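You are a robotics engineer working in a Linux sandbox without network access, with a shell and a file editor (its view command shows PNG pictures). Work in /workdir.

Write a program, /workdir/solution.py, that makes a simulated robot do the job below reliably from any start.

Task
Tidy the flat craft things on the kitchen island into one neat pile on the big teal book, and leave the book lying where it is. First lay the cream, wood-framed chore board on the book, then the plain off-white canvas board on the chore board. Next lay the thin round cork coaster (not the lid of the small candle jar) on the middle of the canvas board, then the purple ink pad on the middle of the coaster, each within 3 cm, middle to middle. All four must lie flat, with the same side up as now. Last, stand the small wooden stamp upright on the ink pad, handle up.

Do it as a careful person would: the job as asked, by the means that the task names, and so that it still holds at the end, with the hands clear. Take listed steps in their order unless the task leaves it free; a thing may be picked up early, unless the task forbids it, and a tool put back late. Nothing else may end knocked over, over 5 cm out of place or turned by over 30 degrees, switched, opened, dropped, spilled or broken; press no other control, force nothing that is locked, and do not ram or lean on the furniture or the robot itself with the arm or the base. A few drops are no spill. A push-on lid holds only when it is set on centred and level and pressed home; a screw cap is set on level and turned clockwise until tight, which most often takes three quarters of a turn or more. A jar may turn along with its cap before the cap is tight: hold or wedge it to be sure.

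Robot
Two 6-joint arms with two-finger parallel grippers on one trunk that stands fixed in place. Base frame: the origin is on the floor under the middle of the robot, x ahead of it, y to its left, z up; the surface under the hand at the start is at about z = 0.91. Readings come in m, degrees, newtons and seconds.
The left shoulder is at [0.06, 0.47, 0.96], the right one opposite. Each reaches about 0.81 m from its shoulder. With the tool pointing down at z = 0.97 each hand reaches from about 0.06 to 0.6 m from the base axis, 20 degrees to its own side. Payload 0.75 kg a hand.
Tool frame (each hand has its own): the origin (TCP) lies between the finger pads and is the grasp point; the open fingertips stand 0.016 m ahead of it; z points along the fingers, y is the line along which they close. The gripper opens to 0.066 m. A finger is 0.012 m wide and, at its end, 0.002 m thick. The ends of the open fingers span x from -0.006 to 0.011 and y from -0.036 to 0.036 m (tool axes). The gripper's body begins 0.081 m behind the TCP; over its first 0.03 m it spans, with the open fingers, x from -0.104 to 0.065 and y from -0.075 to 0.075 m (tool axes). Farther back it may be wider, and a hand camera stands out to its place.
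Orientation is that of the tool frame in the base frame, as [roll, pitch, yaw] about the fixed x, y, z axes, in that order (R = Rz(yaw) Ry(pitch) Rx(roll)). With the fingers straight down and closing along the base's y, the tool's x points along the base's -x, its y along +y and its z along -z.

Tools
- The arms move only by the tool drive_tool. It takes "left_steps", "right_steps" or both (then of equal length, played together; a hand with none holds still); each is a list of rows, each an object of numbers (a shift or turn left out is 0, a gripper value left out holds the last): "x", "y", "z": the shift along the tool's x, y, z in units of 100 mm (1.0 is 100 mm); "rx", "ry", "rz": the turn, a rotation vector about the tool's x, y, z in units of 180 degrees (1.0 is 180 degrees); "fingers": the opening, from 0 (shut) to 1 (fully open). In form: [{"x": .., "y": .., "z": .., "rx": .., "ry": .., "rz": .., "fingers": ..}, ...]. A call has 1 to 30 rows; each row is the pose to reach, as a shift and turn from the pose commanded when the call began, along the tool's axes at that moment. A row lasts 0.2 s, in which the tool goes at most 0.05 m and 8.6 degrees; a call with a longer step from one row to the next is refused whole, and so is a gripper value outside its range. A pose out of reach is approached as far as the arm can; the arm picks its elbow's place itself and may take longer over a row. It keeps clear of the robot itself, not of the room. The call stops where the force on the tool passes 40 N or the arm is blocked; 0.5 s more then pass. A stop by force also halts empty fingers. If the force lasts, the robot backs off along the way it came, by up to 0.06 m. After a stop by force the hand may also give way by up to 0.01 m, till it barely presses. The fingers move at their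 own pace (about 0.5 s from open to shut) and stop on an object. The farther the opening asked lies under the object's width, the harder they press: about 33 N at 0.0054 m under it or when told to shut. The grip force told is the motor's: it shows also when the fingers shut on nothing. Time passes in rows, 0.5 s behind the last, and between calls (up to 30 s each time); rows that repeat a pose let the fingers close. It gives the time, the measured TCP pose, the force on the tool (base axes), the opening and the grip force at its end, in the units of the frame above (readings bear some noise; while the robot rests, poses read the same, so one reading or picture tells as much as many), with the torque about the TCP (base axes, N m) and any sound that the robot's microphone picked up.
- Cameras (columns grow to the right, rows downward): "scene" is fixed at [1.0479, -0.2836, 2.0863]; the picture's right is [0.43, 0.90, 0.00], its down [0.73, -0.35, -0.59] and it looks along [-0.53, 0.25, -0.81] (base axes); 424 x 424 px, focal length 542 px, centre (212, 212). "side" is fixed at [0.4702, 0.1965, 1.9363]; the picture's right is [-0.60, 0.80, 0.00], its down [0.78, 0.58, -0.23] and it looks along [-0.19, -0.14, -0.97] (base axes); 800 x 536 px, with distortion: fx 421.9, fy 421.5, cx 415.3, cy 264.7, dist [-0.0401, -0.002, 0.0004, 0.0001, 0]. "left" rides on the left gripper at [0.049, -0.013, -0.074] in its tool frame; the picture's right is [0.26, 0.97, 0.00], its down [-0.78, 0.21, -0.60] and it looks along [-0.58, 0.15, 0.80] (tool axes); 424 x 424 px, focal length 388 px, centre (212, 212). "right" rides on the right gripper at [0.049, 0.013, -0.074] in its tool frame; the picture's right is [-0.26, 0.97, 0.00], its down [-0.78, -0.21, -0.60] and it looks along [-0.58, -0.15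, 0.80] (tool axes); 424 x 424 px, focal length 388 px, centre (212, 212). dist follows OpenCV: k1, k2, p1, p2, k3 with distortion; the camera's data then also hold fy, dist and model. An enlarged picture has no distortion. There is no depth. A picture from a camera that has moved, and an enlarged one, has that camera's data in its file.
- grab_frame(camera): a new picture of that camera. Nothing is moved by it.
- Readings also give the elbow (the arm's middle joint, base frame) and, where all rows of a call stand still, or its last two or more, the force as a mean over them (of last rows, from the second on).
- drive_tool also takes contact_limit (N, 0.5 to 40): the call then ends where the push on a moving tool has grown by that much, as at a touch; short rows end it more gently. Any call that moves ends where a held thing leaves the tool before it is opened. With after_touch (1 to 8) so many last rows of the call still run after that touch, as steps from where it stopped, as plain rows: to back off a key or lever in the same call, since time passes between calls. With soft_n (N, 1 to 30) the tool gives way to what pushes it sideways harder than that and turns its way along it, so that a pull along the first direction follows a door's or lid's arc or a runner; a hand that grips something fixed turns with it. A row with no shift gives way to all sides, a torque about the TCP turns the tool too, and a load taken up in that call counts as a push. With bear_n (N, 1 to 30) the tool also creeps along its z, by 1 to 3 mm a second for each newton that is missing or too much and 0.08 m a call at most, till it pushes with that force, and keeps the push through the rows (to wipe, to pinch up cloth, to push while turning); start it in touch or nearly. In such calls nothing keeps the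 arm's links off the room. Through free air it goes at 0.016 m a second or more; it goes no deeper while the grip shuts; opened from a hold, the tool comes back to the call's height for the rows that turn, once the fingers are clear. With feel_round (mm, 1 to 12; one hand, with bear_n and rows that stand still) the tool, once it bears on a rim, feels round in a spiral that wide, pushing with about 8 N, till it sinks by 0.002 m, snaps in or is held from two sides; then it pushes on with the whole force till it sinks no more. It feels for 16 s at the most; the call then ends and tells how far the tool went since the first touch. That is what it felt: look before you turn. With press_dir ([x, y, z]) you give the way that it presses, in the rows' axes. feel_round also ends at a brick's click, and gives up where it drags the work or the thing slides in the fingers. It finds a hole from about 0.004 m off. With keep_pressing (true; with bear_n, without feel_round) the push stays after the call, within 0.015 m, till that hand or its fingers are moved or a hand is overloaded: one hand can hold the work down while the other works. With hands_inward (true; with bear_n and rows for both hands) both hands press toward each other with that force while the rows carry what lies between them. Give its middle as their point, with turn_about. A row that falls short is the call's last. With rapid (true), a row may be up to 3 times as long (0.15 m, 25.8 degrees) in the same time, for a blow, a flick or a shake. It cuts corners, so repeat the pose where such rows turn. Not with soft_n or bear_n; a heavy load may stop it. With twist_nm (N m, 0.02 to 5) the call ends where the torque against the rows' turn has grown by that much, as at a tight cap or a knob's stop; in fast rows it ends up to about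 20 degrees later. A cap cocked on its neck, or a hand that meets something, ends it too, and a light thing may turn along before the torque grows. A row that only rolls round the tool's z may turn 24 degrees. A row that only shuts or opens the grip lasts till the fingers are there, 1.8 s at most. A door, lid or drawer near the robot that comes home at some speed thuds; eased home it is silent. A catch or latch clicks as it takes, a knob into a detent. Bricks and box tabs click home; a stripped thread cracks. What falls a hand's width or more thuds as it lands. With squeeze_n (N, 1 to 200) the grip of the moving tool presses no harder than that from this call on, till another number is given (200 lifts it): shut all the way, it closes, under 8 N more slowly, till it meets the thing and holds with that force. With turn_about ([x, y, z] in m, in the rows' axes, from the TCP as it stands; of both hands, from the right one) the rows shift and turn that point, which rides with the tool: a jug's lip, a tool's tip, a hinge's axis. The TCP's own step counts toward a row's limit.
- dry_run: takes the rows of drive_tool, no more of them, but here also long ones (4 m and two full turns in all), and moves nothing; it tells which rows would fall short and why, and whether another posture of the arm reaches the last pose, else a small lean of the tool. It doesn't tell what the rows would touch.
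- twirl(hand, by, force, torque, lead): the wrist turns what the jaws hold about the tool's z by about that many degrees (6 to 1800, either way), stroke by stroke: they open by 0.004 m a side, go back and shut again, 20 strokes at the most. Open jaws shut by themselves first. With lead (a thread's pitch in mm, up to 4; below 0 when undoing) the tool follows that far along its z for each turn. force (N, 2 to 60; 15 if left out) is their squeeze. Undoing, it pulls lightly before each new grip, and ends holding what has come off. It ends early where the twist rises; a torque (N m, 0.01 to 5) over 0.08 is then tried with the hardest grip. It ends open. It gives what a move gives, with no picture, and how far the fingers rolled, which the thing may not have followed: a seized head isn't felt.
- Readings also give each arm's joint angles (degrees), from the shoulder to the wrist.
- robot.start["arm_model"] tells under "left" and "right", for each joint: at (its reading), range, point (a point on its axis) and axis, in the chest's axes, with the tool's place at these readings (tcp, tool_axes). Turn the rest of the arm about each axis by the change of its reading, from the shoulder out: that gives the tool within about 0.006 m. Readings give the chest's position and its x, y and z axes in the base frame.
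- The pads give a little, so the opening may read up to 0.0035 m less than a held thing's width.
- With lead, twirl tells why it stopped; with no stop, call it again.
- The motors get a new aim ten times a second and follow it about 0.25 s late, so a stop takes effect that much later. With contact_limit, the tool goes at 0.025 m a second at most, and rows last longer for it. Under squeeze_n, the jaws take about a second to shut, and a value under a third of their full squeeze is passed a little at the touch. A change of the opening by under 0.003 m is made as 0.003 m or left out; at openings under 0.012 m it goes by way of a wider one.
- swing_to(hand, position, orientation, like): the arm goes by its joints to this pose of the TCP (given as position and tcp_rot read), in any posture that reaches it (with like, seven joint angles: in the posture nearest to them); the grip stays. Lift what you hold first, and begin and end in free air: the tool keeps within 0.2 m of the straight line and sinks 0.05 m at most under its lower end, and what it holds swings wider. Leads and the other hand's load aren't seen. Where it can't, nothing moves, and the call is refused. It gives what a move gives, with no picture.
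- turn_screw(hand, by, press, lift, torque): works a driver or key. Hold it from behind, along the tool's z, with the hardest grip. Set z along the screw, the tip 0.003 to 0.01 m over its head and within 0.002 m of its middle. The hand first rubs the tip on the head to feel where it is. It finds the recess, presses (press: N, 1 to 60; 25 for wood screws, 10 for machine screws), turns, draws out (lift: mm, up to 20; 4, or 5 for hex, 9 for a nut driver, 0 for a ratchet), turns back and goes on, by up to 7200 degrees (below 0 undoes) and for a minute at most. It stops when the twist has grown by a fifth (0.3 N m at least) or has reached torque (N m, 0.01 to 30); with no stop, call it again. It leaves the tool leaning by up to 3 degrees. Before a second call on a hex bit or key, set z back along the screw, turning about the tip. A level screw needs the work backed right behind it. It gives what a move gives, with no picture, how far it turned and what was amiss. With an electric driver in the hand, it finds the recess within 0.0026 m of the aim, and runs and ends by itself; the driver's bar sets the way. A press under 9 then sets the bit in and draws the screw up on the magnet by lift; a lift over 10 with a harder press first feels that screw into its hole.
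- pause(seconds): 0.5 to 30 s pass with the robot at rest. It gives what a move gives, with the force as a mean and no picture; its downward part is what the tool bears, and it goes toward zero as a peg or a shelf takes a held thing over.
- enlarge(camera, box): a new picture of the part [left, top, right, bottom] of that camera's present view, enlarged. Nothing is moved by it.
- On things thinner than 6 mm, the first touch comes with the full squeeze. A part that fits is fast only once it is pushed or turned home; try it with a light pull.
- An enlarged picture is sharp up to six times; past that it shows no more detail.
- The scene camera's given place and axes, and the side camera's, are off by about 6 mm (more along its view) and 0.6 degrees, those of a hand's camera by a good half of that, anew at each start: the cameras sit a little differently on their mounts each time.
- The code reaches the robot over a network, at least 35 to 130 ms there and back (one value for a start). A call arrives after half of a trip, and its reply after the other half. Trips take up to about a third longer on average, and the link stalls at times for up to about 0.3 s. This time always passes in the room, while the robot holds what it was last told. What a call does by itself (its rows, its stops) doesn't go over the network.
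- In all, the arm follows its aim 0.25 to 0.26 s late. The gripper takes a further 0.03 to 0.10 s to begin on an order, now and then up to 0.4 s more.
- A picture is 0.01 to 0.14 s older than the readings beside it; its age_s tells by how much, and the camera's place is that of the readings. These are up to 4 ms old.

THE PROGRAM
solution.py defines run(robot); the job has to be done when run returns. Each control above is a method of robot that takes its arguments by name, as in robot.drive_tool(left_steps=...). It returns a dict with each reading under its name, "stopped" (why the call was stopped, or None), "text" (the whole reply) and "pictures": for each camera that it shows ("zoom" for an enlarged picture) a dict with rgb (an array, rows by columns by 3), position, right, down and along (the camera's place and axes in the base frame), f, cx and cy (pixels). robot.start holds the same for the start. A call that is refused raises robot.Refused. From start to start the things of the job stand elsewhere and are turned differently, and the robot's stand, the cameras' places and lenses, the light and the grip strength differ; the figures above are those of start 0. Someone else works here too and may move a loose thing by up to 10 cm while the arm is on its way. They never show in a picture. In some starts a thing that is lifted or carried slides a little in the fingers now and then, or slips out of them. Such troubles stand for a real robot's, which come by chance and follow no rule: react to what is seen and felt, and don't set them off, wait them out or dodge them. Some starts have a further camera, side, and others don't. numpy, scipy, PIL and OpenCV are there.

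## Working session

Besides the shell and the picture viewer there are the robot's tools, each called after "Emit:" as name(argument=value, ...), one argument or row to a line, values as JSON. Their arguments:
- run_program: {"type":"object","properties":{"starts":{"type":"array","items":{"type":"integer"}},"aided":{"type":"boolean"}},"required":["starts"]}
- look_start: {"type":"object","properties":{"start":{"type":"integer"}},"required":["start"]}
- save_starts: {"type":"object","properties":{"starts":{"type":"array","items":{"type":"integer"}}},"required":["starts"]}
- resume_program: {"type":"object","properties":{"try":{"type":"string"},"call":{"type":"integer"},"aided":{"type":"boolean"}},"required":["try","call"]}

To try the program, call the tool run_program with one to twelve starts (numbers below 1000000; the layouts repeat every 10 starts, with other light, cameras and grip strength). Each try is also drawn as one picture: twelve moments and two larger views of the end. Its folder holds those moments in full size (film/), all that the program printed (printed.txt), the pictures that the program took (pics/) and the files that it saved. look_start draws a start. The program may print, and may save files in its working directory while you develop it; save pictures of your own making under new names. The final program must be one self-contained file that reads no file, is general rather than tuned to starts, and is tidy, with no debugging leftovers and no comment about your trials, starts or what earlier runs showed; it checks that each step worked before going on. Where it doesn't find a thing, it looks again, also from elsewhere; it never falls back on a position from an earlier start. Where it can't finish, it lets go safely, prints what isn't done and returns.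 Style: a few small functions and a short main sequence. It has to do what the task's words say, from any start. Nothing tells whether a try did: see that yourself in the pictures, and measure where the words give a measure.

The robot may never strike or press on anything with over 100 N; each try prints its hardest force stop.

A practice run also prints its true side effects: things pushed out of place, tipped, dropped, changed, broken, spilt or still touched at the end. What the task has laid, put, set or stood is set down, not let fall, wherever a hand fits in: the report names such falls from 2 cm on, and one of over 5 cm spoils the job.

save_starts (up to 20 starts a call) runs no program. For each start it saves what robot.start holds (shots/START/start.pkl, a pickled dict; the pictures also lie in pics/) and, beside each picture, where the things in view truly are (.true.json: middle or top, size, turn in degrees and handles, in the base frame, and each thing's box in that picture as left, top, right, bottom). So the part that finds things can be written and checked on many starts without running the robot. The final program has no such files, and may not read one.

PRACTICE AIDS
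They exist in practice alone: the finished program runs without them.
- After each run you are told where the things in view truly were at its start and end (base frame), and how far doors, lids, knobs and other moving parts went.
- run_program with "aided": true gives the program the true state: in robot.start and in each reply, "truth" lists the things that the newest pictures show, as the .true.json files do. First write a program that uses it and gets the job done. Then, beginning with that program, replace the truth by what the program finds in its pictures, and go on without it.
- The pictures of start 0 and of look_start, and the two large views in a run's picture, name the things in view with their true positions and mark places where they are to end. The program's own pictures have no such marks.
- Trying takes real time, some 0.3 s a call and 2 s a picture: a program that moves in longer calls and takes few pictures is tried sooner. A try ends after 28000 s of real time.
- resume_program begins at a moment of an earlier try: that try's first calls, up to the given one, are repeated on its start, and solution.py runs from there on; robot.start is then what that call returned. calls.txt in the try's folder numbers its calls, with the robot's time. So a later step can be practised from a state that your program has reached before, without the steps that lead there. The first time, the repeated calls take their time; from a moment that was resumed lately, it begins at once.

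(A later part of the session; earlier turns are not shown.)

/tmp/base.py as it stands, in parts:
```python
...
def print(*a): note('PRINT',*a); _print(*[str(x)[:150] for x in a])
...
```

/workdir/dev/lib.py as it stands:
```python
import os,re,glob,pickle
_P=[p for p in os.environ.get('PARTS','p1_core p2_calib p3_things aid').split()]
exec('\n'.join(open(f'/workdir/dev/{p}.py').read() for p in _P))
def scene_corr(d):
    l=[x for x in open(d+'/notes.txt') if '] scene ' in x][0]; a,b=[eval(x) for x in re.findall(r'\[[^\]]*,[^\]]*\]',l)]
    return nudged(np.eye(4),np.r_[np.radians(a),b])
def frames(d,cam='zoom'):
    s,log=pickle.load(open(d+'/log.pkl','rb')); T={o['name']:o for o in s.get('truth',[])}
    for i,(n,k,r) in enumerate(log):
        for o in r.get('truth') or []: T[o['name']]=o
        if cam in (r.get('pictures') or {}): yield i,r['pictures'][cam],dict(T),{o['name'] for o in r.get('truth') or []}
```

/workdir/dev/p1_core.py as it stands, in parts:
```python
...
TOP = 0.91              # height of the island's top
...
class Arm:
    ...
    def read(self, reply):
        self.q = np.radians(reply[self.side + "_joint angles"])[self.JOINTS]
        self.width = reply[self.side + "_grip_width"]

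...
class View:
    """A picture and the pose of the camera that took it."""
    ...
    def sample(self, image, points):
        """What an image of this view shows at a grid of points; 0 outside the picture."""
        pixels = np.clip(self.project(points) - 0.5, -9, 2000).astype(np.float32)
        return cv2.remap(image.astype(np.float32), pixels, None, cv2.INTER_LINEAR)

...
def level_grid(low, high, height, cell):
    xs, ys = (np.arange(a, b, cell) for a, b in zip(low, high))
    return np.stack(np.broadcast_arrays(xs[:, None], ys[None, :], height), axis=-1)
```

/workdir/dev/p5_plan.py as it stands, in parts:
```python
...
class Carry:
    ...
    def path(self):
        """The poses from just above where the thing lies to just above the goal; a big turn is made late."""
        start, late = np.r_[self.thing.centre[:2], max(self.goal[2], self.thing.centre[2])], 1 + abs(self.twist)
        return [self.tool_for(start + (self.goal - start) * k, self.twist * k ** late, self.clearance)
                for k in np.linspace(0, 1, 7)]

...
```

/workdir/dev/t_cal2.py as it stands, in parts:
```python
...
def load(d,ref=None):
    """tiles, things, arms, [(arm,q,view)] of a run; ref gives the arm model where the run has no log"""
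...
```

View /tmp/s.png

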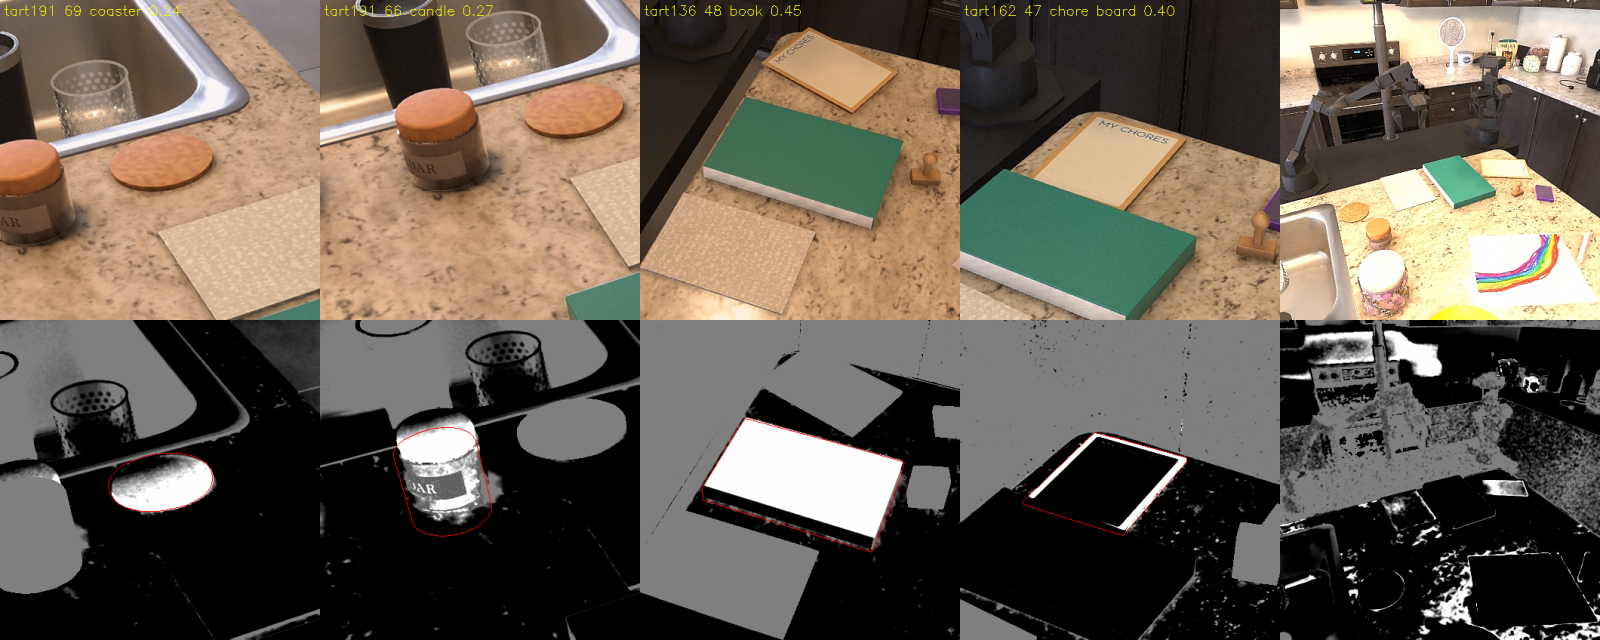

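```bash
cd /workdir && python3 - <<'EOF'
import glob,cv2,numpy as np,json
exec(open('/workdir/dev/lib.py').read())
R=[]
for d in glob.glob('/workdir/shots/*'):
    s=pickle.load(open(d+'/start.pkl','rb')); v=View(s['pictures']['scene']); g=level_grid((0.33,-0.3),(0.75,0.3),TOP,0.005)
    r=v.sample(v.rgb[...,0],g); R.append((int(np.median(r)),round(float((r>250).mean()),2),int(d.split('/')[-1])))
R.sort(); print(R[:6],R[-12:])
for d in sorted(glob.glob('/workdir/runs/029_*'))[:12]:
    o=[]
    for f in ['000_scene']+[os.path.basename(x)[:-4] for x in sorted(glob.glob(d+'/pics/0*_zoom.png'))[:4]]:
        p=json.load(open(f'{d}/pics/{f}.json')); p['rgb']=cv2.imread(f'{d}/pics/{f}.png')[...,::-1]; v=View(p); g=level_grid((0.55,-0.03),(0.6,0.03),TOP,0.002); o.append(int(np.median(v.sample(v.rgb[...,0],g))))
    print(d[-3:],o,end='; ')
EOF
```

```text
[(137, 0.0, 142), (155, 0.0, 180), (157, 0.0, 157), (162, 0.0, 185), (163, 0.0, 6), (163, 0.0, 108)] [(206, 0.01, 9), (208, 0.02, 176), (208, 0.05, 15), (208, 0.06, 125), (210, 0.01, 112), (210, 0.02, 106), (210, 0.05, 114), (210, 0.08, 10), (215, 0.08, 8), (216, 0.12, 14), (226, 0.16, 174), (252, 0.59, 128)]
101 [170, 171, 174, 174, 174]; 117 [67, 67, 0, 68, 67]; 118 [190, 193, 193, 193, 193]; 120 [186, 179, 162, 159, 160]; 127 [172, 168, 176, 86, 175]; 136 [189, 193, 191, 190, 190]; 138 [153, 152, 149, 153, 156]; 142 [140, 142, 134, 126, 126]; 144 [180, 179, 181, 159, 181]; 150 [189, 177, 161, 173, 178]; 167 [52, 51, 0, 51, 51]; 196 [195, 191, 189, 186, 186]; 
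```

Emit:
run_program(
  starts=[128,149,131,164,188,151],
  aided=true,
)

```text
start 128: the program ran to its end; ended at 97 s after 99 calls; force stops 0; side effects: none; picture: runs/030_start128/film.png
truly, at the start (base frame, m): chore board middle [0.418, 0.302, 0.913], turned -29.0 degrees; first atlas book middle [0.415, 0.08, 0.924], turned -179.0 degrees; canvas board middle [0.372, -0.107, 0.912], turned 180.0 degrees; cork coaster middle [0.419, -0.309, 0.913], turned 84.0 degrees; ink pad middle [0.619, 0.329, 0.916], turned -38.0 degrees; chore stamp middle [0.575, 0.242, 0.939], turned 96.0 degrees; cork candle lid middle [0.58, -0.265, 0.968], turned 90.0 degrees; cedar candle middle [0.58, -0.265, 0.935], turned 115.0 degrees
truly, at the end (base frame, m): chore board middle [0.418, 0.302, 0.913], turned -29.0 degrees; first atlas book middle [0.415, 0.08, 0.924], turned -179.0 degrees; canvas board middle [0.372, -0.107, 0.912], turned 180.0 degrees; cork coaster middle [0.419, -0.309, 0.913], turned 84.0 degrees; ink pad middle [0.619, 0.329, 0.916], turned -38.0 degrees; chore stamp middle [0.575, 0.242, 0.939], turned 96.0 degrees
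Not finished, as the chore board is not to be found. Still to go on the pile: chore board, canvas board, coaster, ink pad, stamp.

start 149: the program ran to its end; ended at 376 s after 375 calls; force stops 0; side effects: none; picture: runs/030_start149/film.png
truly, at the start (base frame, m): chore board middle [0.404, 0.263, 0.913], turned -106.0 degrees; first atlas book middle [0.415, 0.03, 0.924], turned -179.0 degrees; canvas board middle [0.39, -0.19, 0.912], turned 90.0 degrees; cork coaster middle [0.448, -0.356, 0.913], turned 84.0 degrees; ink pad middle [0.662, 0.242, 0.916], turned -154.0 degrees; chore stamp middle [0.624, 0.113, 0.939], turned 41.0 degrees; cork candle lid middle [0.58, -0.315, 0.968], turned 90.0 degrees; cedar candle middle [0.58, -0.315, 0.935], turned 115.0 degrees
truly, at the end (base frame, m): chore board middle [0.421, 0.033, 0.941], turned -90.0 degrees; first atlas book middle [0.415, 0.03, 0.924], turned -170.0 degrees; canvas board middle [0.424, 0.029, 0.946], turned -179.0 degrees; cork coaster middle [0.43, 0.029, 0.951], turned 103.0 degrees; ink pad middle [0.432, 0.03, 0.96], turned 180.0 degrees; chore stamp middle [0.431, 0.027, 0.995], turned 40.0 degrees; cork candle lid middle [0.58, -0.315, 0.968], turned 90.0 degrees; cedar candle middle [0.58, -0.315, 0.935], turned 115.0 degrees
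truly, parts that move: thermometer power key slides from 0 (shut) to 2 (open) mm: -0 at the start, -0 to -0 on the way, -0 at the end
Looking again: the canvas board has moved.
The pile stands.

start 131: the program ran to its end; ended at 362 s after 365 calls; force stops 0; side effects: none; picture: runs/030_start131/film.png
truly, at the start (base frame, m): chore board middle [0.385, 0.262, 0.913], turned 135.0 degrees; first atlas book middle [0.415, 0.03, 0.924], turned -179.0 degrees; canvas board middle [0.384, -0.171, 0.912], turned -179.0 degrees; cork coaster middle [0.45, -0.356, 0.913], turned -31.0 degrees; ink pad middle [0.638, 0.266, 0.916], turned 18.0 degrees; chore stamp middle [0.578, 0.188, 0.939], turned 69.0 degrees; cork candle lid middle [0.58, -0.315, 0.968], turned 90.0 degrees; cedar candle middle [0.58, -0.315, 0.935], turned 115.0 degrees
truly, at the end (base frame, m): chore board middle [0.415, 0.027, 0.941], turned 88.0 degrees; first atlas book middle [0.415, 0.03, 0.924], turned 83.0 degrees; canvas board middle [0.414, 0.029, 0.946], turned -179.0 degrees; cork coaster middle [0.418, 0.029, 0.951], turned -11.0 degrees; ink pad middle [0.412, 0.023, 0.96], turned 1.0 degrees; chore stamp middle [0.41, 0.02, 0.995], turned 68.0 degrees; cork candle lid middle [0.58, -0.315, 0.968], turned 90.0 degrees; cedar candle middle [0.58, -0.315, 0.935], turned 115.0 degrees
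The pile stands.

start 164: the program ran to its end; ended at 364 s after 336 calls; force stops 0; side effects: none; picture: runs/030_start164/film.png
truly, at the start (base frame, m): chore board middle [0.338, 0.313, 0.913], turned 155.0 degrees; first atlas book middle [0.415, 0.08, 0.924], turned -179.0 degrees; canvas board middle [0.372, -0.139, 0.912], turned -158.0 degrees; cork coaster middle [0.371, -0.312, 0.913], turned -77.0 degrees; ink pad middle [0.624, 0.288, 0.916], turned 33.0 degrees; chore stamp middle [0.528, 0.281, 0.939], turned 67.0 degrees; cork candle lid middle [0.58, -0.265, 0.968], turned 90.0 degrees; cedar candle middle [0.58, -0.265, 0.935], turned 115.0 degrees
truly, at the end (base frame, m): chore board middle [0.417, 0.079, 0.941], turned 88.0 degrees; first atlas book middle [0.415, 0.08, 0.924], turned 98.0 degrees; canvas board middle [0.415, 0.078, 0.946], turned 180.0 degrees; cork coaster middle [0.415, 0.078, 0.951], turned -48.0 degrees; ink pad middle [0.416, 0.077, 0.96], turned 0.0 degrees; chore stamp middle [0.415, 0.076, 0.995], turned 67.0 degrees
The pile stands.

start 188: the program ran to its end; ended at 356 s after 350 calls; force stops 0; side effects: none; picture: runs/030_start188/film.png
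truly, at the start (base frame, m): chore board middle [0.418, 0.302, 0.913], turned -29.0 degrees; first atlas book middle [0.415, 0.08, 0.924], turned -179.0 degrees; canvas board middle [0.372, -0.107, 0.912], turned 180.0 degrees; cork coaster middle [0.419, -0.309, 0.913], turned 84.0 degrees; ink pad middle [0.619, 0.329, 0.916], turned -38.0 degrees; chore stamp middle [0.575, 0.242, 0.939], turned 96.0 degrees; cork candle lid middle [0.58, -0.265, 0.968], turned 90.0 degrees; cedar candle middle [0.58, -0.265, 0.935], turned 115.0 degrees; hobnail glass middle [0.45, -0.59, 0.804], turned 90.0 degrees
truly, at the end (base frame, m): chore board middle [0.415, 0.08, 0.941], turned -91.0 degrees; first atlas book middle [0.415, 0.08, 0.924], turned 39.0 degrees; canvas board middle [0.416, 0.079, 0.946], turned 174.0 degrees; cork coaster middle [0.417, 0.078, 0.951], turned 158.0 degrees; ink pad middle [0.413, 0.08, 0.96], turned 1.0 degrees; chore stamp middle [0.411, 0.081, 0.995], turned 96.0 degrees; hobnail glass middle [0.45, -0.59, 0.804], turned 90.0 degrees
truly, parts that move: thermometer power key slides from 0 (shut) to 2 (open) mm: -0 at the start, -0 to -0 on the way, -0 at the end
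The pile stands.

start 151: the program ran to its end; ended at 361 s after 360 calls; force stops 0; side effects: none; picture: runs/030_start151/film.png
truly, at the start (base frame, m): chore board middle [0.385, 0.262, 0.913], turned 135.0 degrees; first atlas book middle [0.415, 0.03, 0.924], turned -179.0 degrees; canvas board middle [0.384, -0.171, 0.912], turned -179.0 degrees; cork coaster middle [0.45, -0.356, 0.913], turned -31.0 degrees; ink pad middle [0.638, 0.266, 0.916], turned 18.0 degrees; chore stamp middle [0.578, 0.188, 0.939], turned 69.0 degrees; cork candle lid middle [0.58, -0.315, 0.968], turned 90.0 degrees; cedar candle middle [0.58, -0.315, 0.935], turned 115.0 degrees
truly, at the end (base frame, m): chore board middle [0.414, 0.031, 0.941], turned 88.0 degrees; first atlas book middle [0.415, 0.03, 0.924], turned 74.0 degrees; canvas board middle [0.412, 0.027, 0.946], turned 177.0 degrees; cork coaster middle [0.412, 0.024, 0.951], turned -25.0 degrees; ink pad middle [0.413, 0.024, 0.96], turned 0.0 degrees; chore stamp middle [0.413, 0.023, 0.995], turned 67.0 degrees; cork candle lid middle [0.58, -0.315, 0.968], turned 90.0 degrees; cedar candle middle [0.58, -0.315, 0.935], turned 115.0 degrees
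Looking again: the chore board has moved.
The pile stands.
```

```bash
cd /workdir && ls && ls dev runs | head -150 && cat build.sh && wc -l dev/p*.py
```

```text
build.sh
dev
pics
runs
shots
solution.py
start0
dev:
aid.py
aid2.py
ba.py
camerr.py
cams.py
common.py
drags.py
exp1.py
exp2.py
exp2b.py
exp3.py
exp3b.py
exp4.py
exp5.py
exp6.py
inj_drop.py
jl.py
lagfit.py
lagfit2.py
lib.py
lib0.py
loc.py
mkcache.py
mkexp.sh
mkinj.sh
mkmatch.py
o.png
o1.py
old
p1_core.py
p2_calib.py
p3_things.py
p4_see.py
p4b_bench.py
p5_plan.py
p6_act.py
pic.py
replay.txt
scan.py
scenes0.png
scenes10.png
seen.py
sheet.py
show.py
summ.py
t_cal.py
t_cal2.py
t_cal3.py
t_edge.py
t_edge2.py
t_glob.py
t_gone.py
t_ncc.py
t_ncc2.py
t_plan.py
t_re.py
t_see.py
t_shots.py
t_tint.py
t_wall.py
wrap.py

runs:
002_start0
003_start0
003_start3
003_start8
004_start3
004_start9
005_start1
005_start2
005_start6
005_start9
006_start1
006_start3
006_start6
006_start9
007_start10
007_start11
007_start12
007_start14
007_start15
007_start16
007_start17
007_start18
008_start12
009_start12
010_start12
011_start20
011_start22
011_start24
011_start28
012_start24
013_start24
014_start21
014_start23
014_start25
014_start26
014_start27
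014_start29
014_start30
014_start32
014_start34
014_start38
015_start21
016_start31
016_start33
016_start35
016_start36
016_start37
016_start39
016_start40
016_start41
016_start42
016_start44
016_start48
016_start49
017_start30
017_start31
017_start32
017_start33
017_start34
017_start36
017_start37
017_start39
018_start50
018_start51
018_start52
018_start53
018_start54
018_start55
018_start56
018_start57
018_start58
018_start59
019_start59
020_start60
020_start61
020_start62
020_start63
020_start64
020_start65
020_start66
020_start67
020_start68
020_start69
020_start72
020_start75
021_start80
#!/bin/bash
# build.sh [final]
cd /workdir; P="dev/p1_core.py dev/p2_calib.py dev/p3_things.py dev/p4_see.py dev/p4b_bench.py dev/p5_plan.py dev/p6_act.py"
if [ "$1" = final ]; then cat $P | grep -vE '^\s*note(_[a-z]+)?\(' > solution.py; else cat $P dev/aid.py dev/aid2.py dev/wrap.py > solution.py; fi
python3 -m pyflakes solution.py 2>/dev/null | head; python3 -c "import solution"
  331 dev/p1_core.py
   70 dev/p2_calib.py
  116 dev/p3_things.py
  155 dev/p4_see.py
  146 dev/p4b_bench.py
  333 dev/p5_plan.py
  195 dev/p6_act.py
   16 dev/pic.py
 1362 total
```

```bash
cd /workdir && cat dev/p1_core.py dev/p2_calib.py
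```

```text
import heapq
import itertools
import math
from contextlib import suppress
from functools import partial

import cv2
import numpy as np
from scipy.optimize import least_squares, linprog
from scipy.spatial.transform import Rotation

TOP = 0.91              # height of the island's top
SAFE = 1.05             # a hand above this height passes over all that stands on it
TIP = 0.016             # from the TCP to the fingertips
FINGER = 0.011          # from there to their lower corner
OPEN = 0.066            # the gripper's widest opening
EMPTY = 0.0012          # the opening under which it holds nothing
UP = np.array([0.0, 0.0, 1.0])


class Trouble(Exception):
    """A step could not be done as planned."""


# ---------------------------------------------------------------- geometry

def rot_y(a):
    c, s = math.cos(a), math.sin(a)
    return np.array([[c, 0, s], [0, 1, 0], [-s, 0, c]])


def rot_z(a):
    c, s = math.cos(a), math.sin(a)
    return np.array([[c, -s, 0], [s, c, 0], [0, 0, 1]])


def turn(vector):
    return cv2.Rodrigues(np.array(vector, float))[0]


def turn_of(matrix):
    return Rotation.from_matrix(matrix).as_rotvec()


def pose(position, axes=np.eye(3)):
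    out = np.eye(4)
    out[:3, :3], out[:3, 3] = axes, position
    return out


def shifted(frame, by):
    return pose(frame[:3, 3] + by, frame[:3, :3])


def nudged(frame, change):
    """The frame turned about its own origin by change[:3] and shifted by change[3:]."""
    return pose(frame[:3, 3] + change[3:], turn(change[:3]) @ frame[:3, :3])


def apply(frame, points):
    return np.asarray(points) @ frame[:3, :3].T + frame[:3, 3]


def wrap(angle, period=2 * math.pi):
    return (angle + period / 2) % period - period / 2


def heading(angle):
    return np.array([math.cos(angle), math.sin(angle), 0.0])


def tool_axes(yaw, dip, roll=0.0):
    """Fingers along yaw and dip below the level; at roll 0 they close along a level line."""
    return rot_z(yaw) @ rot_y(math.pi / 2 + dip) @ rot_z(roll)


def tip_pose(point, axes):
    """The tool's pose that puts the middle of the fingertips at the point."""
    return pose(point - TIP * axes[:, 2], axes)


def line(start, end, step=0.025):
    """Evenly spaced poses after start, up to and including end."""
    shift, twist = end[:3, 3] - start[:3, 3], turn_of(end[:3, :3] @ start[:3, :3].T)
    count = max(1, math.ceil(np.linalg.norm(shift) / step), math.ceil(np.linalg.norm(twist) / (4 * step)))
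    return [nudged(start, np.r_[twist, shift] * k / count) for k in range(1, count + 1)]


def route(poses, step=0.025):
    return [p for a, b in zip(poses, poses[1:]) for p in line(a, b, step)]


# ---------------------------------------------------------------- arms

def hand_hull(opening):
    """Points all over the hand and wrist, but for the fingers' ends, in the tool frame."""
    half = opening / 2
    blocks = [((-0.012, 0.02), (half, half + 0.016), (-0.02, -0.02)),         # fingers
              ((-0.018, 0.03), (half, half + 0.024), (-0.04, -0.04)),
              ((-0.022, 0.038), (half, half + 0.034), (-0.075, -0.06)),
              ((-0.03, 0.025), (0, 0.075), (-0.12, -0.081)),                  # rail
              ((-0.112, -0.05), (0, 0.025), (-0.135, -0.078)),                # cameras
              ((0.045, 0.065), (0, 0.025), (-0.092, -0.07)),
              ((-0.04, 0.04), (0, 0.04), (-0.24, -0.15))]                     # wrist
    side = np.array([point for block in blocks for point in itertools.product(
        *(np.linspace(low, high, 1 + math.ceil((high - low) / 0.022)) for low, high in block))])
    return np.r_[side, side * [1, -1, 1]]


class Arm:
    """One arm, steered by the true pose of its tool despite joint offsets, sag and friction."""

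    JOINTS = [0, 1, 3, 4, 5, 6]
    UPPER, FORE, HAND = np.array([0.06, 0.0, 0.3]), 0.3, 0.2
    SAG = np.radians([0, 3.0, 1.0, 3.5, 2.6, 0])                # per metre of the hand's lever
    FRICTION = np.radians([0.22, 0.5, 0.58, 0.3, 0.35, 0.24])
    HULL = np.r_[hand_hull(OPEN), [(0, -OPEN / 2, TIP), (0, OPEN / 2, TIP)]]

    def __init__(self, robot, side):
        model = robot.start["arm_model"][side]
        self.robot, self.side = robot, side
        self.inward = -1 if side == "left" else 1
        self.mirror = np.array([self.inward, 1, 1, self.inward, 1, self.inward])
        self.shoulder = np.add(model["point"][1], robot.start["chest position"])
        self.limits = np.radians(model["range"])[self.JOINTS]
        self.offset = np.zeros(6)           # true joint angles less the read ones
        self.mount = np.eye(4)              # the hand camera's true pose in its given one
        self.read(robot.start)
        self.forget_aim()

    def forward(self, q):
        a = q * self.mirror
        upper = rot_z(a[0]) @ rot_y(a[1])
        fore = upper @ rot_y(a[2])
        axes = fore @ rot_z(a[3]) @ rot_y(a[4]) @ rot_z(a[5])
        return pose(self.shoulder + upper @ self.UPPER + self.FORE * fore[:, 2] + self.HAND * axes[:, 2], axes)

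    def postures(self, frame):
        """The joint angles, with the wrist bent either way, that truly reach this pose."""
        x, y, z = frame[:3, 3] - self.HAND * frame[:3, 2] - self.shoulder
        upper, span = math.hypot(*self.UPPER), math.hypot(x, y, z)
        bend = (span ** 2 - upper ** 2 - self.FORE ** 2) / (2 * upper * self.FORE)
        if abs(bend) > 0.95:
            return []
        bend, crook = math.acos(bend), math.atan2(self.UPPER[0], self.UPPER[2])
        lean = math.acos(z / span) - math.atan2(self.FORE * math.sin(bend), upper + self.FORE * math.cos(bend))
        waist = math.atan2(y, x)
        w = (rot_z(waist) @ rot_y(lean + bend)).T @ frame[:3, :3]
        a = np.array([waist, lean - crook, bend + crook,
                      math.atan2(w[1, 2], w[0, 2]), math.acos(np.clip(w[2, 2], -1, 1)), math.atan2(w[2, 1], -w[2, 0])])
        flipped = a * [1, 1, 1, 1, -1, 1] + [0, 0, 0, math.pi, 0, math.pi]
        both = [wrap(b * self.mirror - self.offset) for b in (a, flipped)]
        return [q for q in both if np.all((q > self.limits[:, 0] + 0.05) & (q < self.limits[:, 1] - 0.05))]

    def track(self, poses, q):
        """The joint angles along the poses, starting near q; None where the arm can't follow."""
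        out = []
        for frame in poses:
            near = [p for p in self.postures(frame) if np.abs(p - q).max() < 0.6]
            if not near:
                return None
            q = near[0]
            out.append(q)
        return out

    def true_pose(self, q):
        return self.forward(q + self.offset)

    @property
    def tool(self):
        return self.true_pose(self.q)

    def slack(self, q):
        """How far gravity keeps each joint from its aim, and how much farther friction can."""
        heights = np.array([apply(self.forward(p), (0, 0, -0.1))[2] for p in (q, *(q + 0.01 * np.eye(6)))])
        lever = (heights[0] - heights[1:]) / 0.01
        return self.SAG * lever, self.FRICTION + self.SAG * np.abs(lever) * [0, 0.33, 0, 0, 0, 0]

    def aim_for(self, goal):
        """The command that brings the joints from the last goal to this one."""
        sag, friction = self.slack(goal)
        self.drag = np.clip(self.drag + 4 * (goal - self.goal), -friction, friction)
        self.goal = goal
        return goal - sag + self.drag

    def forget_aim(self):
        self.goal, self.drag = self.q, np.zeros(6)
        self.aim = self.aim_for(self.q)

    def read(self, reply):
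        self.q = np.radians(reply[self.side + "_joint angles"])[self.JOINTS]
        self.width = reply[self.side + "_grip_width"]

    def drive(self, aims, opening=None):
        """Command these joint angles one after the other; opening is one width, or a first and a last."""
        frames = route([self.forward(q) for q in (self.aim, *aims)], 0.036)
        openings = np.linspace(*opening, len(frames)) if np.ndim(opening) else [opening] * len(frames)
        base = self.forward(self.aim)
        for first in range(0, len(frames), 30):
            part = frames[first:first + 30]
            steps = [tool_row(base, frame, width) for frame, width in zip(part, openings[first:])]
            reply = self.robot.drive_tool(**{self.side + "_steps": steps})
            self.read(reply)
            if reply["stopped"]:
                self.forget_aim()
                raise Trouble(f"the {self.side} arm was stopped: {reply['stopped']}")
            base = part[-1]
        self.aim = aims[-1]

    def move(self, *poses, step=0.025, opening=None):
        """Take the tool through the poses along straight lines."""
        goals = self.track(route([self.true_pose(self.goal), *poses], step), self.goal)
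        if goals is None:
            raise Trouble(f"the {self.side} arm can't follow its path")
        self.drive([self.aim_for(goal) for goal in goals], opening)

    def settle(self, within=0.0015, tries=4):
        """Work off what friction and sag have left of the last move."""
        for _ in range(tries):
            if np.linalg.norm((self.tool - self.true_pose(self.goal))[:3, 3]) < within:
                return
            (sag, friction), miss = self.slack(self.goal), self.goal - self.q
            way, off = np.sign(miss), np.abs(miss) > 0.0015
            drag = way * np.maximum(way * (self.aim + sag - self.q), 0.7 * friction)
            self.drag = np.where(off, drag, self.drag)
            self.drive([np.where(off, self.goal - sag + drag, self.aim)] * 2)

    def grip(self, opening):
        self.drive([self.aim] * 2, opening)

    def lowest(self, q):
        return apply(self.true_pose(q), self.HULL)[:, 2].min()

    def raised(self, q, height):
        """The joint angles with the shoulder leant back until the whole hand is above that height."""
        while self.lowest(q) < height and q[1] > self.limits[1, 0] + 0.2:
            q = q - [0, 0.02, 0, 0, 0, 0]
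        return q

    def lean(self, q, opening=None):
        """Turn the shoulder alone, to these joint angles."""
        if abs(q[1] - self.goal[1]) > 0.001 or opening is not None:
            goals = np.linspace(self.goal, q, 2 + int(abs(q[1] - self.goal[1]) / 0.05))[1:]
            self.drive([self.aim_for(goal) for goal in goals], opening)

    def swing(self, q):
        """Go to these joint angles by the joints, in stages where that is refused."""
        before = self.goal, self.drag
        aim = self.aim_for(q)
        frame = self.forward(aim)
        try:
            self.read(self.robot.swing_to(
                hand=self.side, position=frame[:3, 3].tolist(), like=np.insert(np.degrees(aim), 2, 0).tolist(),
                orientation=Rotation.from_matrix(frame[:3, :3]).as_euler("xyz", degrees=True).tolist()))
            self.aim = aim
        except self.robot.Refused as refusal:
            self.goal, self.drag = before
            if np.abs(q - self.goal).max() < 0.4:
                raise Trouble(f"the {self.side} arm can't swing there: {refusal}") from refusal
            self.swing((q + self.goal) / 2)
            self.swing(q)

    def travel(self, q, opening=None):
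        """Go to these joint angles, passing over everything on the island."""
        if np.abs(q - self.goal).max() > 0.001:
            for height in np.arange(SAFE + 0.005, SAFE + 0.3, 0.02):
                start, end = self.raised(self.goal, height), self.raised(q, height)
                if min(map(self.lowest, np.linspace(start, end, 15))) > SAFE:
                    break
            self.lean(start)
            self.swing(end)
        self.lean(q, opening)

    def park(self):
        """Go up and aside, out of the cameras' and the other arm's way."""
        self.travel(self.postures(pose([0.25, -0.5 * self.inward, 1.17], tool_axes(0, math.pi / 2)))[0])


def tool_row(base, frame, opening):
    step = np.linalg.inv(base) @ frame
    numbers = np.r_[step[:3, 3] * 10, turn_of(step[:3, :3]) / math.pi].tolist()
    row = dict(zip(("x", "y", "z", "rx", "ry", "rz"), numbers))
    return row if opening is None else dict(row, fingers=float(opening / OPEN))


# ---------------------------------------------------------------- cameras

class View:
    """A picture and the pose of the camera that took it."""

    def __init__(self, picture, mount=np.eye(4), granite=None):
        axes = Rotation.from_matrix(np.array([picture[k] for k in ("right", "down", "along")]).T).as_matrix()
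        self.given = pose(picture["position"], axes)
        self.frame = self.given @ mount
        self.rgb, self.focal, self.granite = picture["rgb"], picture["f"], granite
        self.centre = np.array([picture["cx"], picture["cy"]])

    def project(self, points, frame=None):
        frame = self.frame if frame is None else frame
        local = (points - frame[:3, 3]) @ frame[:3, :3]
        return self.focal * local[..., :2] / np.maximum(local[..., 2:], 1e-3) + self.centre

    def ground(self, pixels, height, frame=None):
        """Where the rays through the pixels meet the level at this height."""
        frame = self.frame if frame is None else frame
        rays = np.c_[(pixels - self.centre) / self.focal, np.ones(len(pixels))] @ frame[:3, :3].T
        return frame[:3, 3] + rays * (height - frame[2, 3]) / rays[:, 2:]

    def sample(self, image, points):
        """What an image of this view shows at a grid of points; 0 outside the picture."""
        pixels = np.clip(self.project(points) - 0.5, -9, 2000).astype(np.float32)
        return cv2.remap(image.astype(np.float32), pixels, None, cv2.INTER_LINEAR)

    def shows(self, points):
        return self.sample(np.ones(self.rgb.shape[:2]), points) > 0.99

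    def pattern(self, points, width):
        """The brightness at a grid of points, as a share of that within so many cells around."""
        grey = self.sample(self.rgb.mean(-1), points) + 10
        return cv2.GaussianBlur(grey, (0, 0), 1.2) / cv2.GaussianBlur(grey, (0, 0), width)

    def tints(self):
        """For each pixel, how much more red than blue and how much more purple than green it is."""
        red, green, blue = np.log(cv2.GaussianBlur(self.rgb.astype(np.float32), (0, 0), 0.8) + 3).transpose(2, 0, 1)
        return np.dstack([red - blue, red + blue - 2 * green])


def level_grid(low, high, height, cell):
    xs, ys = (np.arange(a, b, cell) for a, b in zip(low, high))
    return np.stack(np.broadcast_arrays(xs[:, None], ys[None, :], height), axis=-1)


# ---------------------------------------------------------------- calibration

def speckles(view, things=()):
    """Features of the granite pattern as seen from above: their places and descriptors."""
    cell = 0.001
    grid = level_grid((0.24, -0.45), (0.9, 0.5), TOP, cell)
    steep = np.linalg.norm(grid - view.frame[:3, 3], axis=-1) < 3 * (view.frame[2, 3] - TOP)
    usable = np.uint8(view.shows(grid) & steep)
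    for thing in things:
        cv2.fillConvexPoly(usable, np.int32((thing.outline(0.015) - grid[0, 0])[:, 1::-1] / cell), 0)
    image = np.clip(350 * view.pattern(grid, 10) - 222, 0, 255).astype(np.uint8)
    usable = cv2.erode(usable, np.ones((17, 17)))
    keys, descriptors = cv2.SIFT_create(contrastThreshold=0.02).detectAndCompute(image, usable)
    if not keys:
        return np.zeros((0, 3)), np.zeros((0, 128), np.float32)
    return grid[0, 0] + np.array([(key.pt[1] * cell, key.pt[0] * cell, 0) for key in keys]), descriptors


def chart_speckles(views, middles, things):
    """The speckles of the bare granite, each from the view whose middle is nearest."""
    parts = []
    for k, view in enumerate(views):
        places, descriptors = speckles(view, things)
        own = np.linalg.norm(places[:, None] - middles, axis=-1).argmin(axis=1) == k
        parts.append((places[own], descriptors[own]))
    return [np.concatenate(each) for each in zip(*parts)]


def match_speckles(view, chart):
    """Pairs of a place in the chart and the pixel of the view that shows it."""
    (places, descriptors), (seen, described) = chart, speckles(view)
    if min(len(seen), len(places)) < 20:
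        return None
    near = (np.linalg.norm(seen[:, None, :2] - places[None, :, :2], axis=-1) < 0.09).astype(np.uint8)
    matches = cv2.BFMatcher().knnMatch(described, descriptors, 2, mask=near)
    pairs = np.array([(m[0].queryIdx, m[0].trainIdx) for m in matches
                      if len(m) == 2 and m[0].distance < 0.8 * m[1].distance])
    if len(pairs) < 20:
        return None
    places, pixels = places[pairs[:, 1]], view.project(seen[pairs[:, 0]])
    good = cv2.findHomography(places[:, :2] * 1000, pixels, cv2.RANSAC, 2.0)[1].ravel() > 0
    if good.sum() < 20:
        return None
    keep = np.flatnonzero(good)[np.linspace(0, good.sum() - 1, min(80, good.sum())).astype(int)]
    return places[keep], pixels[keep]


def calibrate(scene, arms, sightings):
    """Fit joint offsets and camera mounts so that all cameras agree on the granite pattern.

    Returns the scene camera's correction; scene is the view whose given pose made the chart."""
    camera_spread = np.array([0.006, 0.006, 0.006, 0.004, 0.004, 0.007])
    spread = np.r_[camera_spread, np.tile(np.r_[0.02, 0.01, 0.01, 0.05, 0.05, 0.05, 0.7 * camera_spread], len(arms))]
    part = {arm: slice(6 + 12 * k, 18 + 12 * k) for k, arm in enumerate(arms)}

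    def misses(x):
        x, out = x * spread, [x]
        for arm, q, view, places, pixels in sightings:
            offset, mount = np.split(x[part[arm]], 2)
            camera = arm.forward(q + offset) @ np.linalg.inv(arm.forward(q)) @ view.given @ nudged(np.eye(4), mount)
            points = scene.ground(scene.project(places, scene.given), TOP, scene.given @ nudged(np.eye(4), x[:6]))
            errors = (view.project(points, camera) - pixels).ravel()
            out.append(0.4 * np.arcsinh(0.5 * errors))      # false pairs count little
        return np.concatenate(out)

    x = least_squares(misses, np.zeros(len(spread))).x * spread
    for arm in arms:
        arm.offset, arm.mount = x[part[arm]][:6], nudged(np.eye(4), x[part[arm]][6:])
    return nudged(np.eye(4), x[:6])
```

```bash
cd /workdir && cat dev/p3_things.py dev/p4_see.py
```

```text
# ---------------------------------------------------------------- things

SIZES = {                       # length, width and height
    "book": (0.27, 0.17, 0.028),
    "chore board": (0.2, 0.14, 0.006),
    "canvas board": (0.21, 0.148, 0.004),
    "coaster": (0.096, 0.096, 0.006),
    "ink pad": (0.08, 0.056, 0.012),
    "stamp": (0.044, 0.024, 0.058),
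    "candle": (0.068, 0.068, 0.068),
}
PILE = [name for name in SIZES if name != "candle"]
KNOB = 0.0105                   # radius of the ball on the stamp's handle


class Thing:
    """A box or a disc; its frame sits in its middle, with x along its length."""

    def __init__(self, name, frame, size=None):
        self.name, self.frame = name, frame
        self.half = np.array(SIZES[name] if size is None else size) / 2
        self.round = name in ("coaster", "candle")
        self.rank = list(SIZES).index(name) if name in SIZES else -1

    def at(self, frame):
        return Thing(self.name, frame, 2 * self.half)

    @property
    def centre(self):
        return self.frame[:3, 3]

    @property
    def yaw(self):
        return math.atan2(self.frame[1, 0], self.frame[0, 0])

    @property
    def tilt(self):
        return math.acos(min(1, self.frame[2, 2]))

    @property
    def top(self):
        return self.centre[2] + self.half[2]

    def rim(self, per_side=12):
        """Points round the top face and their outward normals, in the thing's own frame."""
        if self.round:
            normals = np.array([heading(a) for a in np.linspace(0, 2 * math.pi, 4 * per_side, endpoint=False)])
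            return (normals + UP) * self.half, normals
        normals = np.repeat([heading(k * math.pi / 2) for k in range(4)], per_side, axis=0)
        along = np.cross(UP, normals) * np.tile(np.linspace(-1, 1, per_side), 4)[:, None]
        return (normals + along + UP) * self.half, normals

    def parts(self, depth=None):
        """Points round each of the thing's convex parts; with a depth, only down to so far under its top."""
        rim = self.rim()[0]
        if self.name != "stamp":
            return [apply(self.frame, np.r_[rim, rim - (depth or 2 * self.half[2]) * UP])]
        ring = np.array([heading(a) for a in np.linspace(0, 2 * math.pi, 16)])
        foot, ball = -self.half[2] * UP, (self.half[2] - KNOB) * UP
        block = np.concatenate([rim * (1, 1, 0) + foot + z * UP for z in (0, 0.014)])
        neck = np.concatenate([0.0055 * ring + end for end in (foot, ball)])
        knob = np.concatenate([ball + KNOB * (math.cos(a) * ring + math.sin(a) * UP)
                               for a in np.linspace(-1.5, 1.5, 9)])
        return [apply(self.frame, part) for part in (block, neck, knob)]

    def outline(self, margin=0.0):
        return apply(self.frame, self.rim()[0] * (self.half + [margin, margin, 0]) / self.half)

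    def radius(self, yaw):
        """How far it is from the middle to the rim in this direction."""
        if self.round:
            return self.half[0]
        return 1 / np.max(np.abs(heading(yaw - self.yaw)) / self.half)

    def distances(self, points, axes=3):
        """How far the points are outside the thing, or with axes=2 outside its footprint."""
        local = np.abs((points - self.centre) @ self.frame[:3, :3])
        if self.round:
            local[..., :2] = np.hypot(local[..., :1], local[..., 1:2])
        return (local - self.half)[..., :axes].max(-1)

    def run(self, point, direction):
        """How far it is from a point in the footprint to the rim, going in this direction."""
        return 0.001 * np.sum(self.distances(point + np.outer(np.arange(0, 0.3, 0.001), direction), 2) < 0)

    def gap(self, other):
        """The room between two things as seen from above."""
        return min(self.distances(other.outline(), 2).min(), other.distances(self.outline(), 2).min())

    def covers(self, other):
        return self.rank > other.rank and self.top > other.top and other.distances(self.centre, 2) < 0

    def lying(self, place, below=(), margin=-0.004):
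        """The thing as it comes to lie at this place, on the island and on the things below, grown by the margin."""
        level = rot_z(self.yaw)
        under = np.concatenate([self.rim()[0] * (k, k, 0) for k in np.linspace(0, 1, 12)]) @ level.T
        heights = np.full(len(under), TOP)
        for thing in below:
            heights = np.maximum(heights, thing.top * (thing.distances(under + (*place[:2], thing.top), 2) < margin))
        height, slope = heights[0], np.zeros(2)
        if height < heights.max():
            # It rests on the plane over all these heights that is lowest at its middle.
            plane = linprog([1, 0, 0], -np.c_[np.ones(len(under)), under[:, :2]], -heights, bounds=(None, None)).x
            height, slope = plane[0], np.arctan(plane[1:])
        return self.at(pose([*place[:2], height + self.half[2]], turn([slope[1], -slope[0], 0]) @ level))


def supports(thing, others):
    """Those of the others that come below the thing in the pile."""
    return [other for other in others if other.rank < thing.rank]


def apart(a, b):
    """The level distance between two points."""
    return math.dist(a[:2], b[:2])

# ---------------------------------------------------------------- finding things

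TINTS = {                       # lowest and highest tints of a thing's rim, against the granite's, and their blur
    "book": ((-1.6, -1.5), (-0.35, -0.35), 0.1),
    "chore board": ((0.15, -0.25), (0.75, 0.15), 0.06),
    "canvas board": ((-0.25, -0.04), (-0.055, 0.1), 0.025),
    "coaster": ((0.22, -0.35), (1.3, 0.15), 0.08),
    "ink pad": ((-1.0, 0.35), (-0.05, 1.9), 0.08),
    "stamp": ((0.21, -0.22), (0.8, 0.15), 0.06),
    "candle": ((0.24, -0.35), (1.3, 0.2), 0.08),
}
COLOURED = {"book": 0.003, "candle": 0.02}      # how far down from the top that colour goes, if not all the way
FRAME = 0.009                   # the width of the chore board's frame, inside which it is cream
WOODEN = {"chore board", "coaster", "stamp", "candle"}
BEVEL = 0.006                   # how far the island's rounded front stands out beyond the edge that shows


def ramp(values, low, high):
    return np.clip((values - low) / (high - low), 0, 1)


def granite_tint(views):
    """The most common tint on the island in these views of one camera."""
    grid = level_grid((0.33, -0.35), (0.8, 0.35), TOP, 0.005)
    tints = np.concatenate([view.sample(view.tints(), grid).reshape(-1, 2) for view in views])
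    return np.median(tints[tints[:, 0] != 0], axis=0)


def legible(view, thing, others):
    """For each pixel, 1 where it tells about the thing, 0 where a hand, deep shade or another thing is in the way."""
    tints, light = view.tints() - view.granite, cv2.GaussianBlur(view.rgb.max(-1).astype(np.float32), (0, 0), 0.8)
    colourful = np.maximum(tints[..., 0] + 0.1, np.abs(tints[..., 1]))
    known = np.maximum(ramp(light / np.percentile(light, 90), 0.5, 0.7), ramp(colourful, 0.25, 0.35))
    clear = np.ones(light.shape, np.uint8)
    for other in sorted(others, key=lambda other: other.rank):
        misleads = other.rank > thing.rank or {other.name, thing.name} <= WOODEN
        corners = np.r_[other.outline(0.004), other.outline(0.004) - 2 * other.half[2] * UP]
        cv2.fillConvexPoly(clear, cv2.convexHull(np.int32(view.project(corners))), int(not misleads))
        if (thing.name, other.name) == ("canvas board", "chore board"):
            cv2.fillConvexPoly(clear, cv2.convexHull(np.int32(view.project(other.outline(-FRAME - 0.003)))), 0)
    return clear * known


def likeness(view, thing, others):
    """For each pixel, 1 if it has the colour of the thing's rim, -1 if not, and 0 where there is no telling."""
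    tints, (low, high, soft) = view.tints() - view.granite, TINTS[thing.name]
    like = ramp(np.minimum(tints - low, high - tints).min(-1), -soft, soft)
    return legible(view, thing, others) * (2 * like - 1)


def shadow(view, parts, grid):
    """Which cells of a level grid a thing's parts cover as the camera sees them."""
    mask, cell = np.zeros(grid.shape[:2], np.uint8), grid[1, 0, 0] - grid[0, 0, 0]
    for part in parts:
        cells = (view.ground(view.project(part), grid[0, 0, 2]) - grid[0, 0])[:, 1::-1] / cell
        cv2.fillConvexPoly(mask, cv2.convexHull(np.int32(np.clip(16 * cells, -1e5, 1e5))), 1, shift=4)
    return mask.astype(np.float32)


def coloured(view, thing, grid):
    """Which cells of a level grid show the colour of the thing's rim."""
    mask = shadow(view, thing.parts(COLOURED.get(thing.name)), grid)
    return mask - shadow(view, [thing.outline(-FRAME)], grid) if thing.name == "chore board" else mask


def band(mask):
    """Weights for the cells just inside the mask's outline; they add up to 1."""
    weights = np.maximum(cv2.GaussianBlur(mask, (0, 0), 1) - cv2.GaussianBlur(mask, (0, 0), 3), 0)
    return weights / (weights.sum() + 1e-6)


def match(view, image, guess, reach, turns, cell):
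    """The best fit of the thing's outline to the image, within reach of the guess and over these turns.

    Its score is the lower of how like the thing it is just inside the outline and how unlike just outside."""
    steps = math.ceil(reach / cell)
    span = np.linalg.norm(guess.half) * (2 if guess.half[2] > 0.02 else 1.1) + (8 + steps) * cell
    grid = level_grid(guess.centre[:2] - span, guess.centre[:2] + span, guess.centre[2], cell)
    shifts = (np.indices((2 * steps + 1,) * 2) - steps) * cell
    like, unlike = view.sample(image, grid), view.sample((1 - np.abs(image)) / 2 - image, grid)
    core, doubt, fits = grid[steps:-steps, steps:-steps], 0.06 * ramp(np.hypot(*shifts), 0.003, 0.03), []
    for angle in [0] if guess.round else np.radians(turns):
        thing = guess.at(nudged(guess.frame, np.r_[angle * UP, 0, 0, 0]))
        inside = cv2.matchTemplate(like, band(coloured(view, thing, core)), cv2.TM_CCORR)
        outside = cv2.matchTemplate(unlike, band(1 - shadow(view, thing.parts(), core)), cv2.TM_CCORR)
        _, merit, _, (column, row) = cv2.minMaxLoc(inside + np.minimum(outside, 3 * inside) - doubt)
        score = min(inside[row, column], outside[row, column])
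        fits.append((merit, score, shifted(thing.frame, [*shifts[:, row, column], 0])))
    _, score, frame = max(fits, key=lambda fit: fit[0])
    return score, guess.at(frame)


def locate(view, guess, others, reach=0.11, turn_by=90, held=False):
    """How well the view shows the thing near the guess, and where. A held thing stays in the plane of the guess."""
    image = likeness(view, guess, others)
    places = partial(in_plane, view, guess) if held else partial(rests, view, others)
    rough = match(view, image, guess, reach, range(-turn_by, turn_by + 1, 6), 0.003)[1]
    fits = [match(view, image, place, 0.012, range(-6, 7, 3), 0.002) for place in places(rough)]
    score, thing = max(fits, key=lambda fit: fit[0] - 0.1 * (fit[1].tilt > 0.01))
    return score, match(view, image, nearest(places(thing), thing), 0.004, range(-3, 4), 0.001)[1]


def sameness(view, earlier, thing, moved, others):
    """From -1 to 1, how alike two views of one camera are where they would differ had the thing been so moved."""
    grid = level_grid(thing.centre[:2] - 0.22, thing.centre[:2] + 0.22, thing.centre[2], 0.001)
    shown = (view.sample(legible(view, thing, others), grid) > 0.5) & earlier.shows(grid)
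    differs = shadow(view, thing.parts(), grid) != shadow(view, moved.parts(), grid)
    telling = differs & (cv2.erode(np.uint8(shown), np.ones((9, 9))) > 0)
    now, then = (np.clip(each.pattern(grid, 5)[telling] - 1, -0.08, 0.08) for each in (view, earlier))
    return (now @ then + 0.05) / (np.linalg.norm(now) * np.linalg.norm(then) + 0.05)


def in_plane(view, guess, thing):
    """The one place on the line of sight to the thing that is in the plane in which the guess lies."""
    sight, normal = thing.centre - view.frame[:3, 3], guess.frame[:3, 2]
    return [thing.at(shifted(thing.frame, sight * ((guess.centre - thing.centre) @ normal) / (sight @ normal)))]


def rests(view, others, thing):
    """The places on the line of sight to the thing where it may rest, the edges under it being known only roughly."""
    pixel, below, places = view.project(thing.centre[None]), supports(thing, others), []
    for margin in (-0.006, 0.008):
        for height in np.arange(TOP + 0.06, TOP - 0.001, -0.002) + thing.half[2]:
            place = thing.lying(view.ground(pixel, height)[0], below, margin)
            if place.centre[2] > height - 0.0015:
                break
        if not any(np.allclose(place.frame, other.frame, atol=0.002) for other in places):
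            places.append(place)
    flat = thing.lying(view.ground(pixel, TOP + thing.half[2])[0])
    if all(place.tilt > 0.01 for place in places) and all(flat.gap(support) > -0.012 for support in below):
        places.append(flat)
    return places


def nearest(places, thing):
    return min(places, key=lambda place: math.dist(place.centre, thing.centre))


def front_edge(views, things):
    """Slope and intercept of the line x(y) along which the warm granite ends at the gap before the robot."""
    grid = level_grid((0.18, -0.38), (0.42, 0.42), TOP, 0.001)
    rise = 0
    for view in views:
        hidden = ~view.shows(grid) + sum(shadow(view, thing.parts(), grid) for thing in things)
        bare = cv2.dilate(np.float32(hidden), np.ones((9, 9))) == 0
        warmth = view.sample(view.rgb @ [1, 0, -0.8], grid)
        granite = ramp(warmth / np.median(warmth[bare & (grid[..., 0] > 0.36)]), 0.5, 0.8)
        rise = rise + bare * np.gradient(granite, axis=0)
    fits = []
    for slope in np.arange(-0.03, 0.031, 0.003):
        shear = np.array([[1, 0, 0], [-slope, 1, -1000 * slope * grid[0, 0, 1]]])
        sums = cv2.warpAffine(rise, shear, rise.shape[::-1]).sum(axis=1)
        fits.append((sums.max(), slope, grid[sums.argmax(), 0, 0] - BEVEL))
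    return max(fits)[1:]
```

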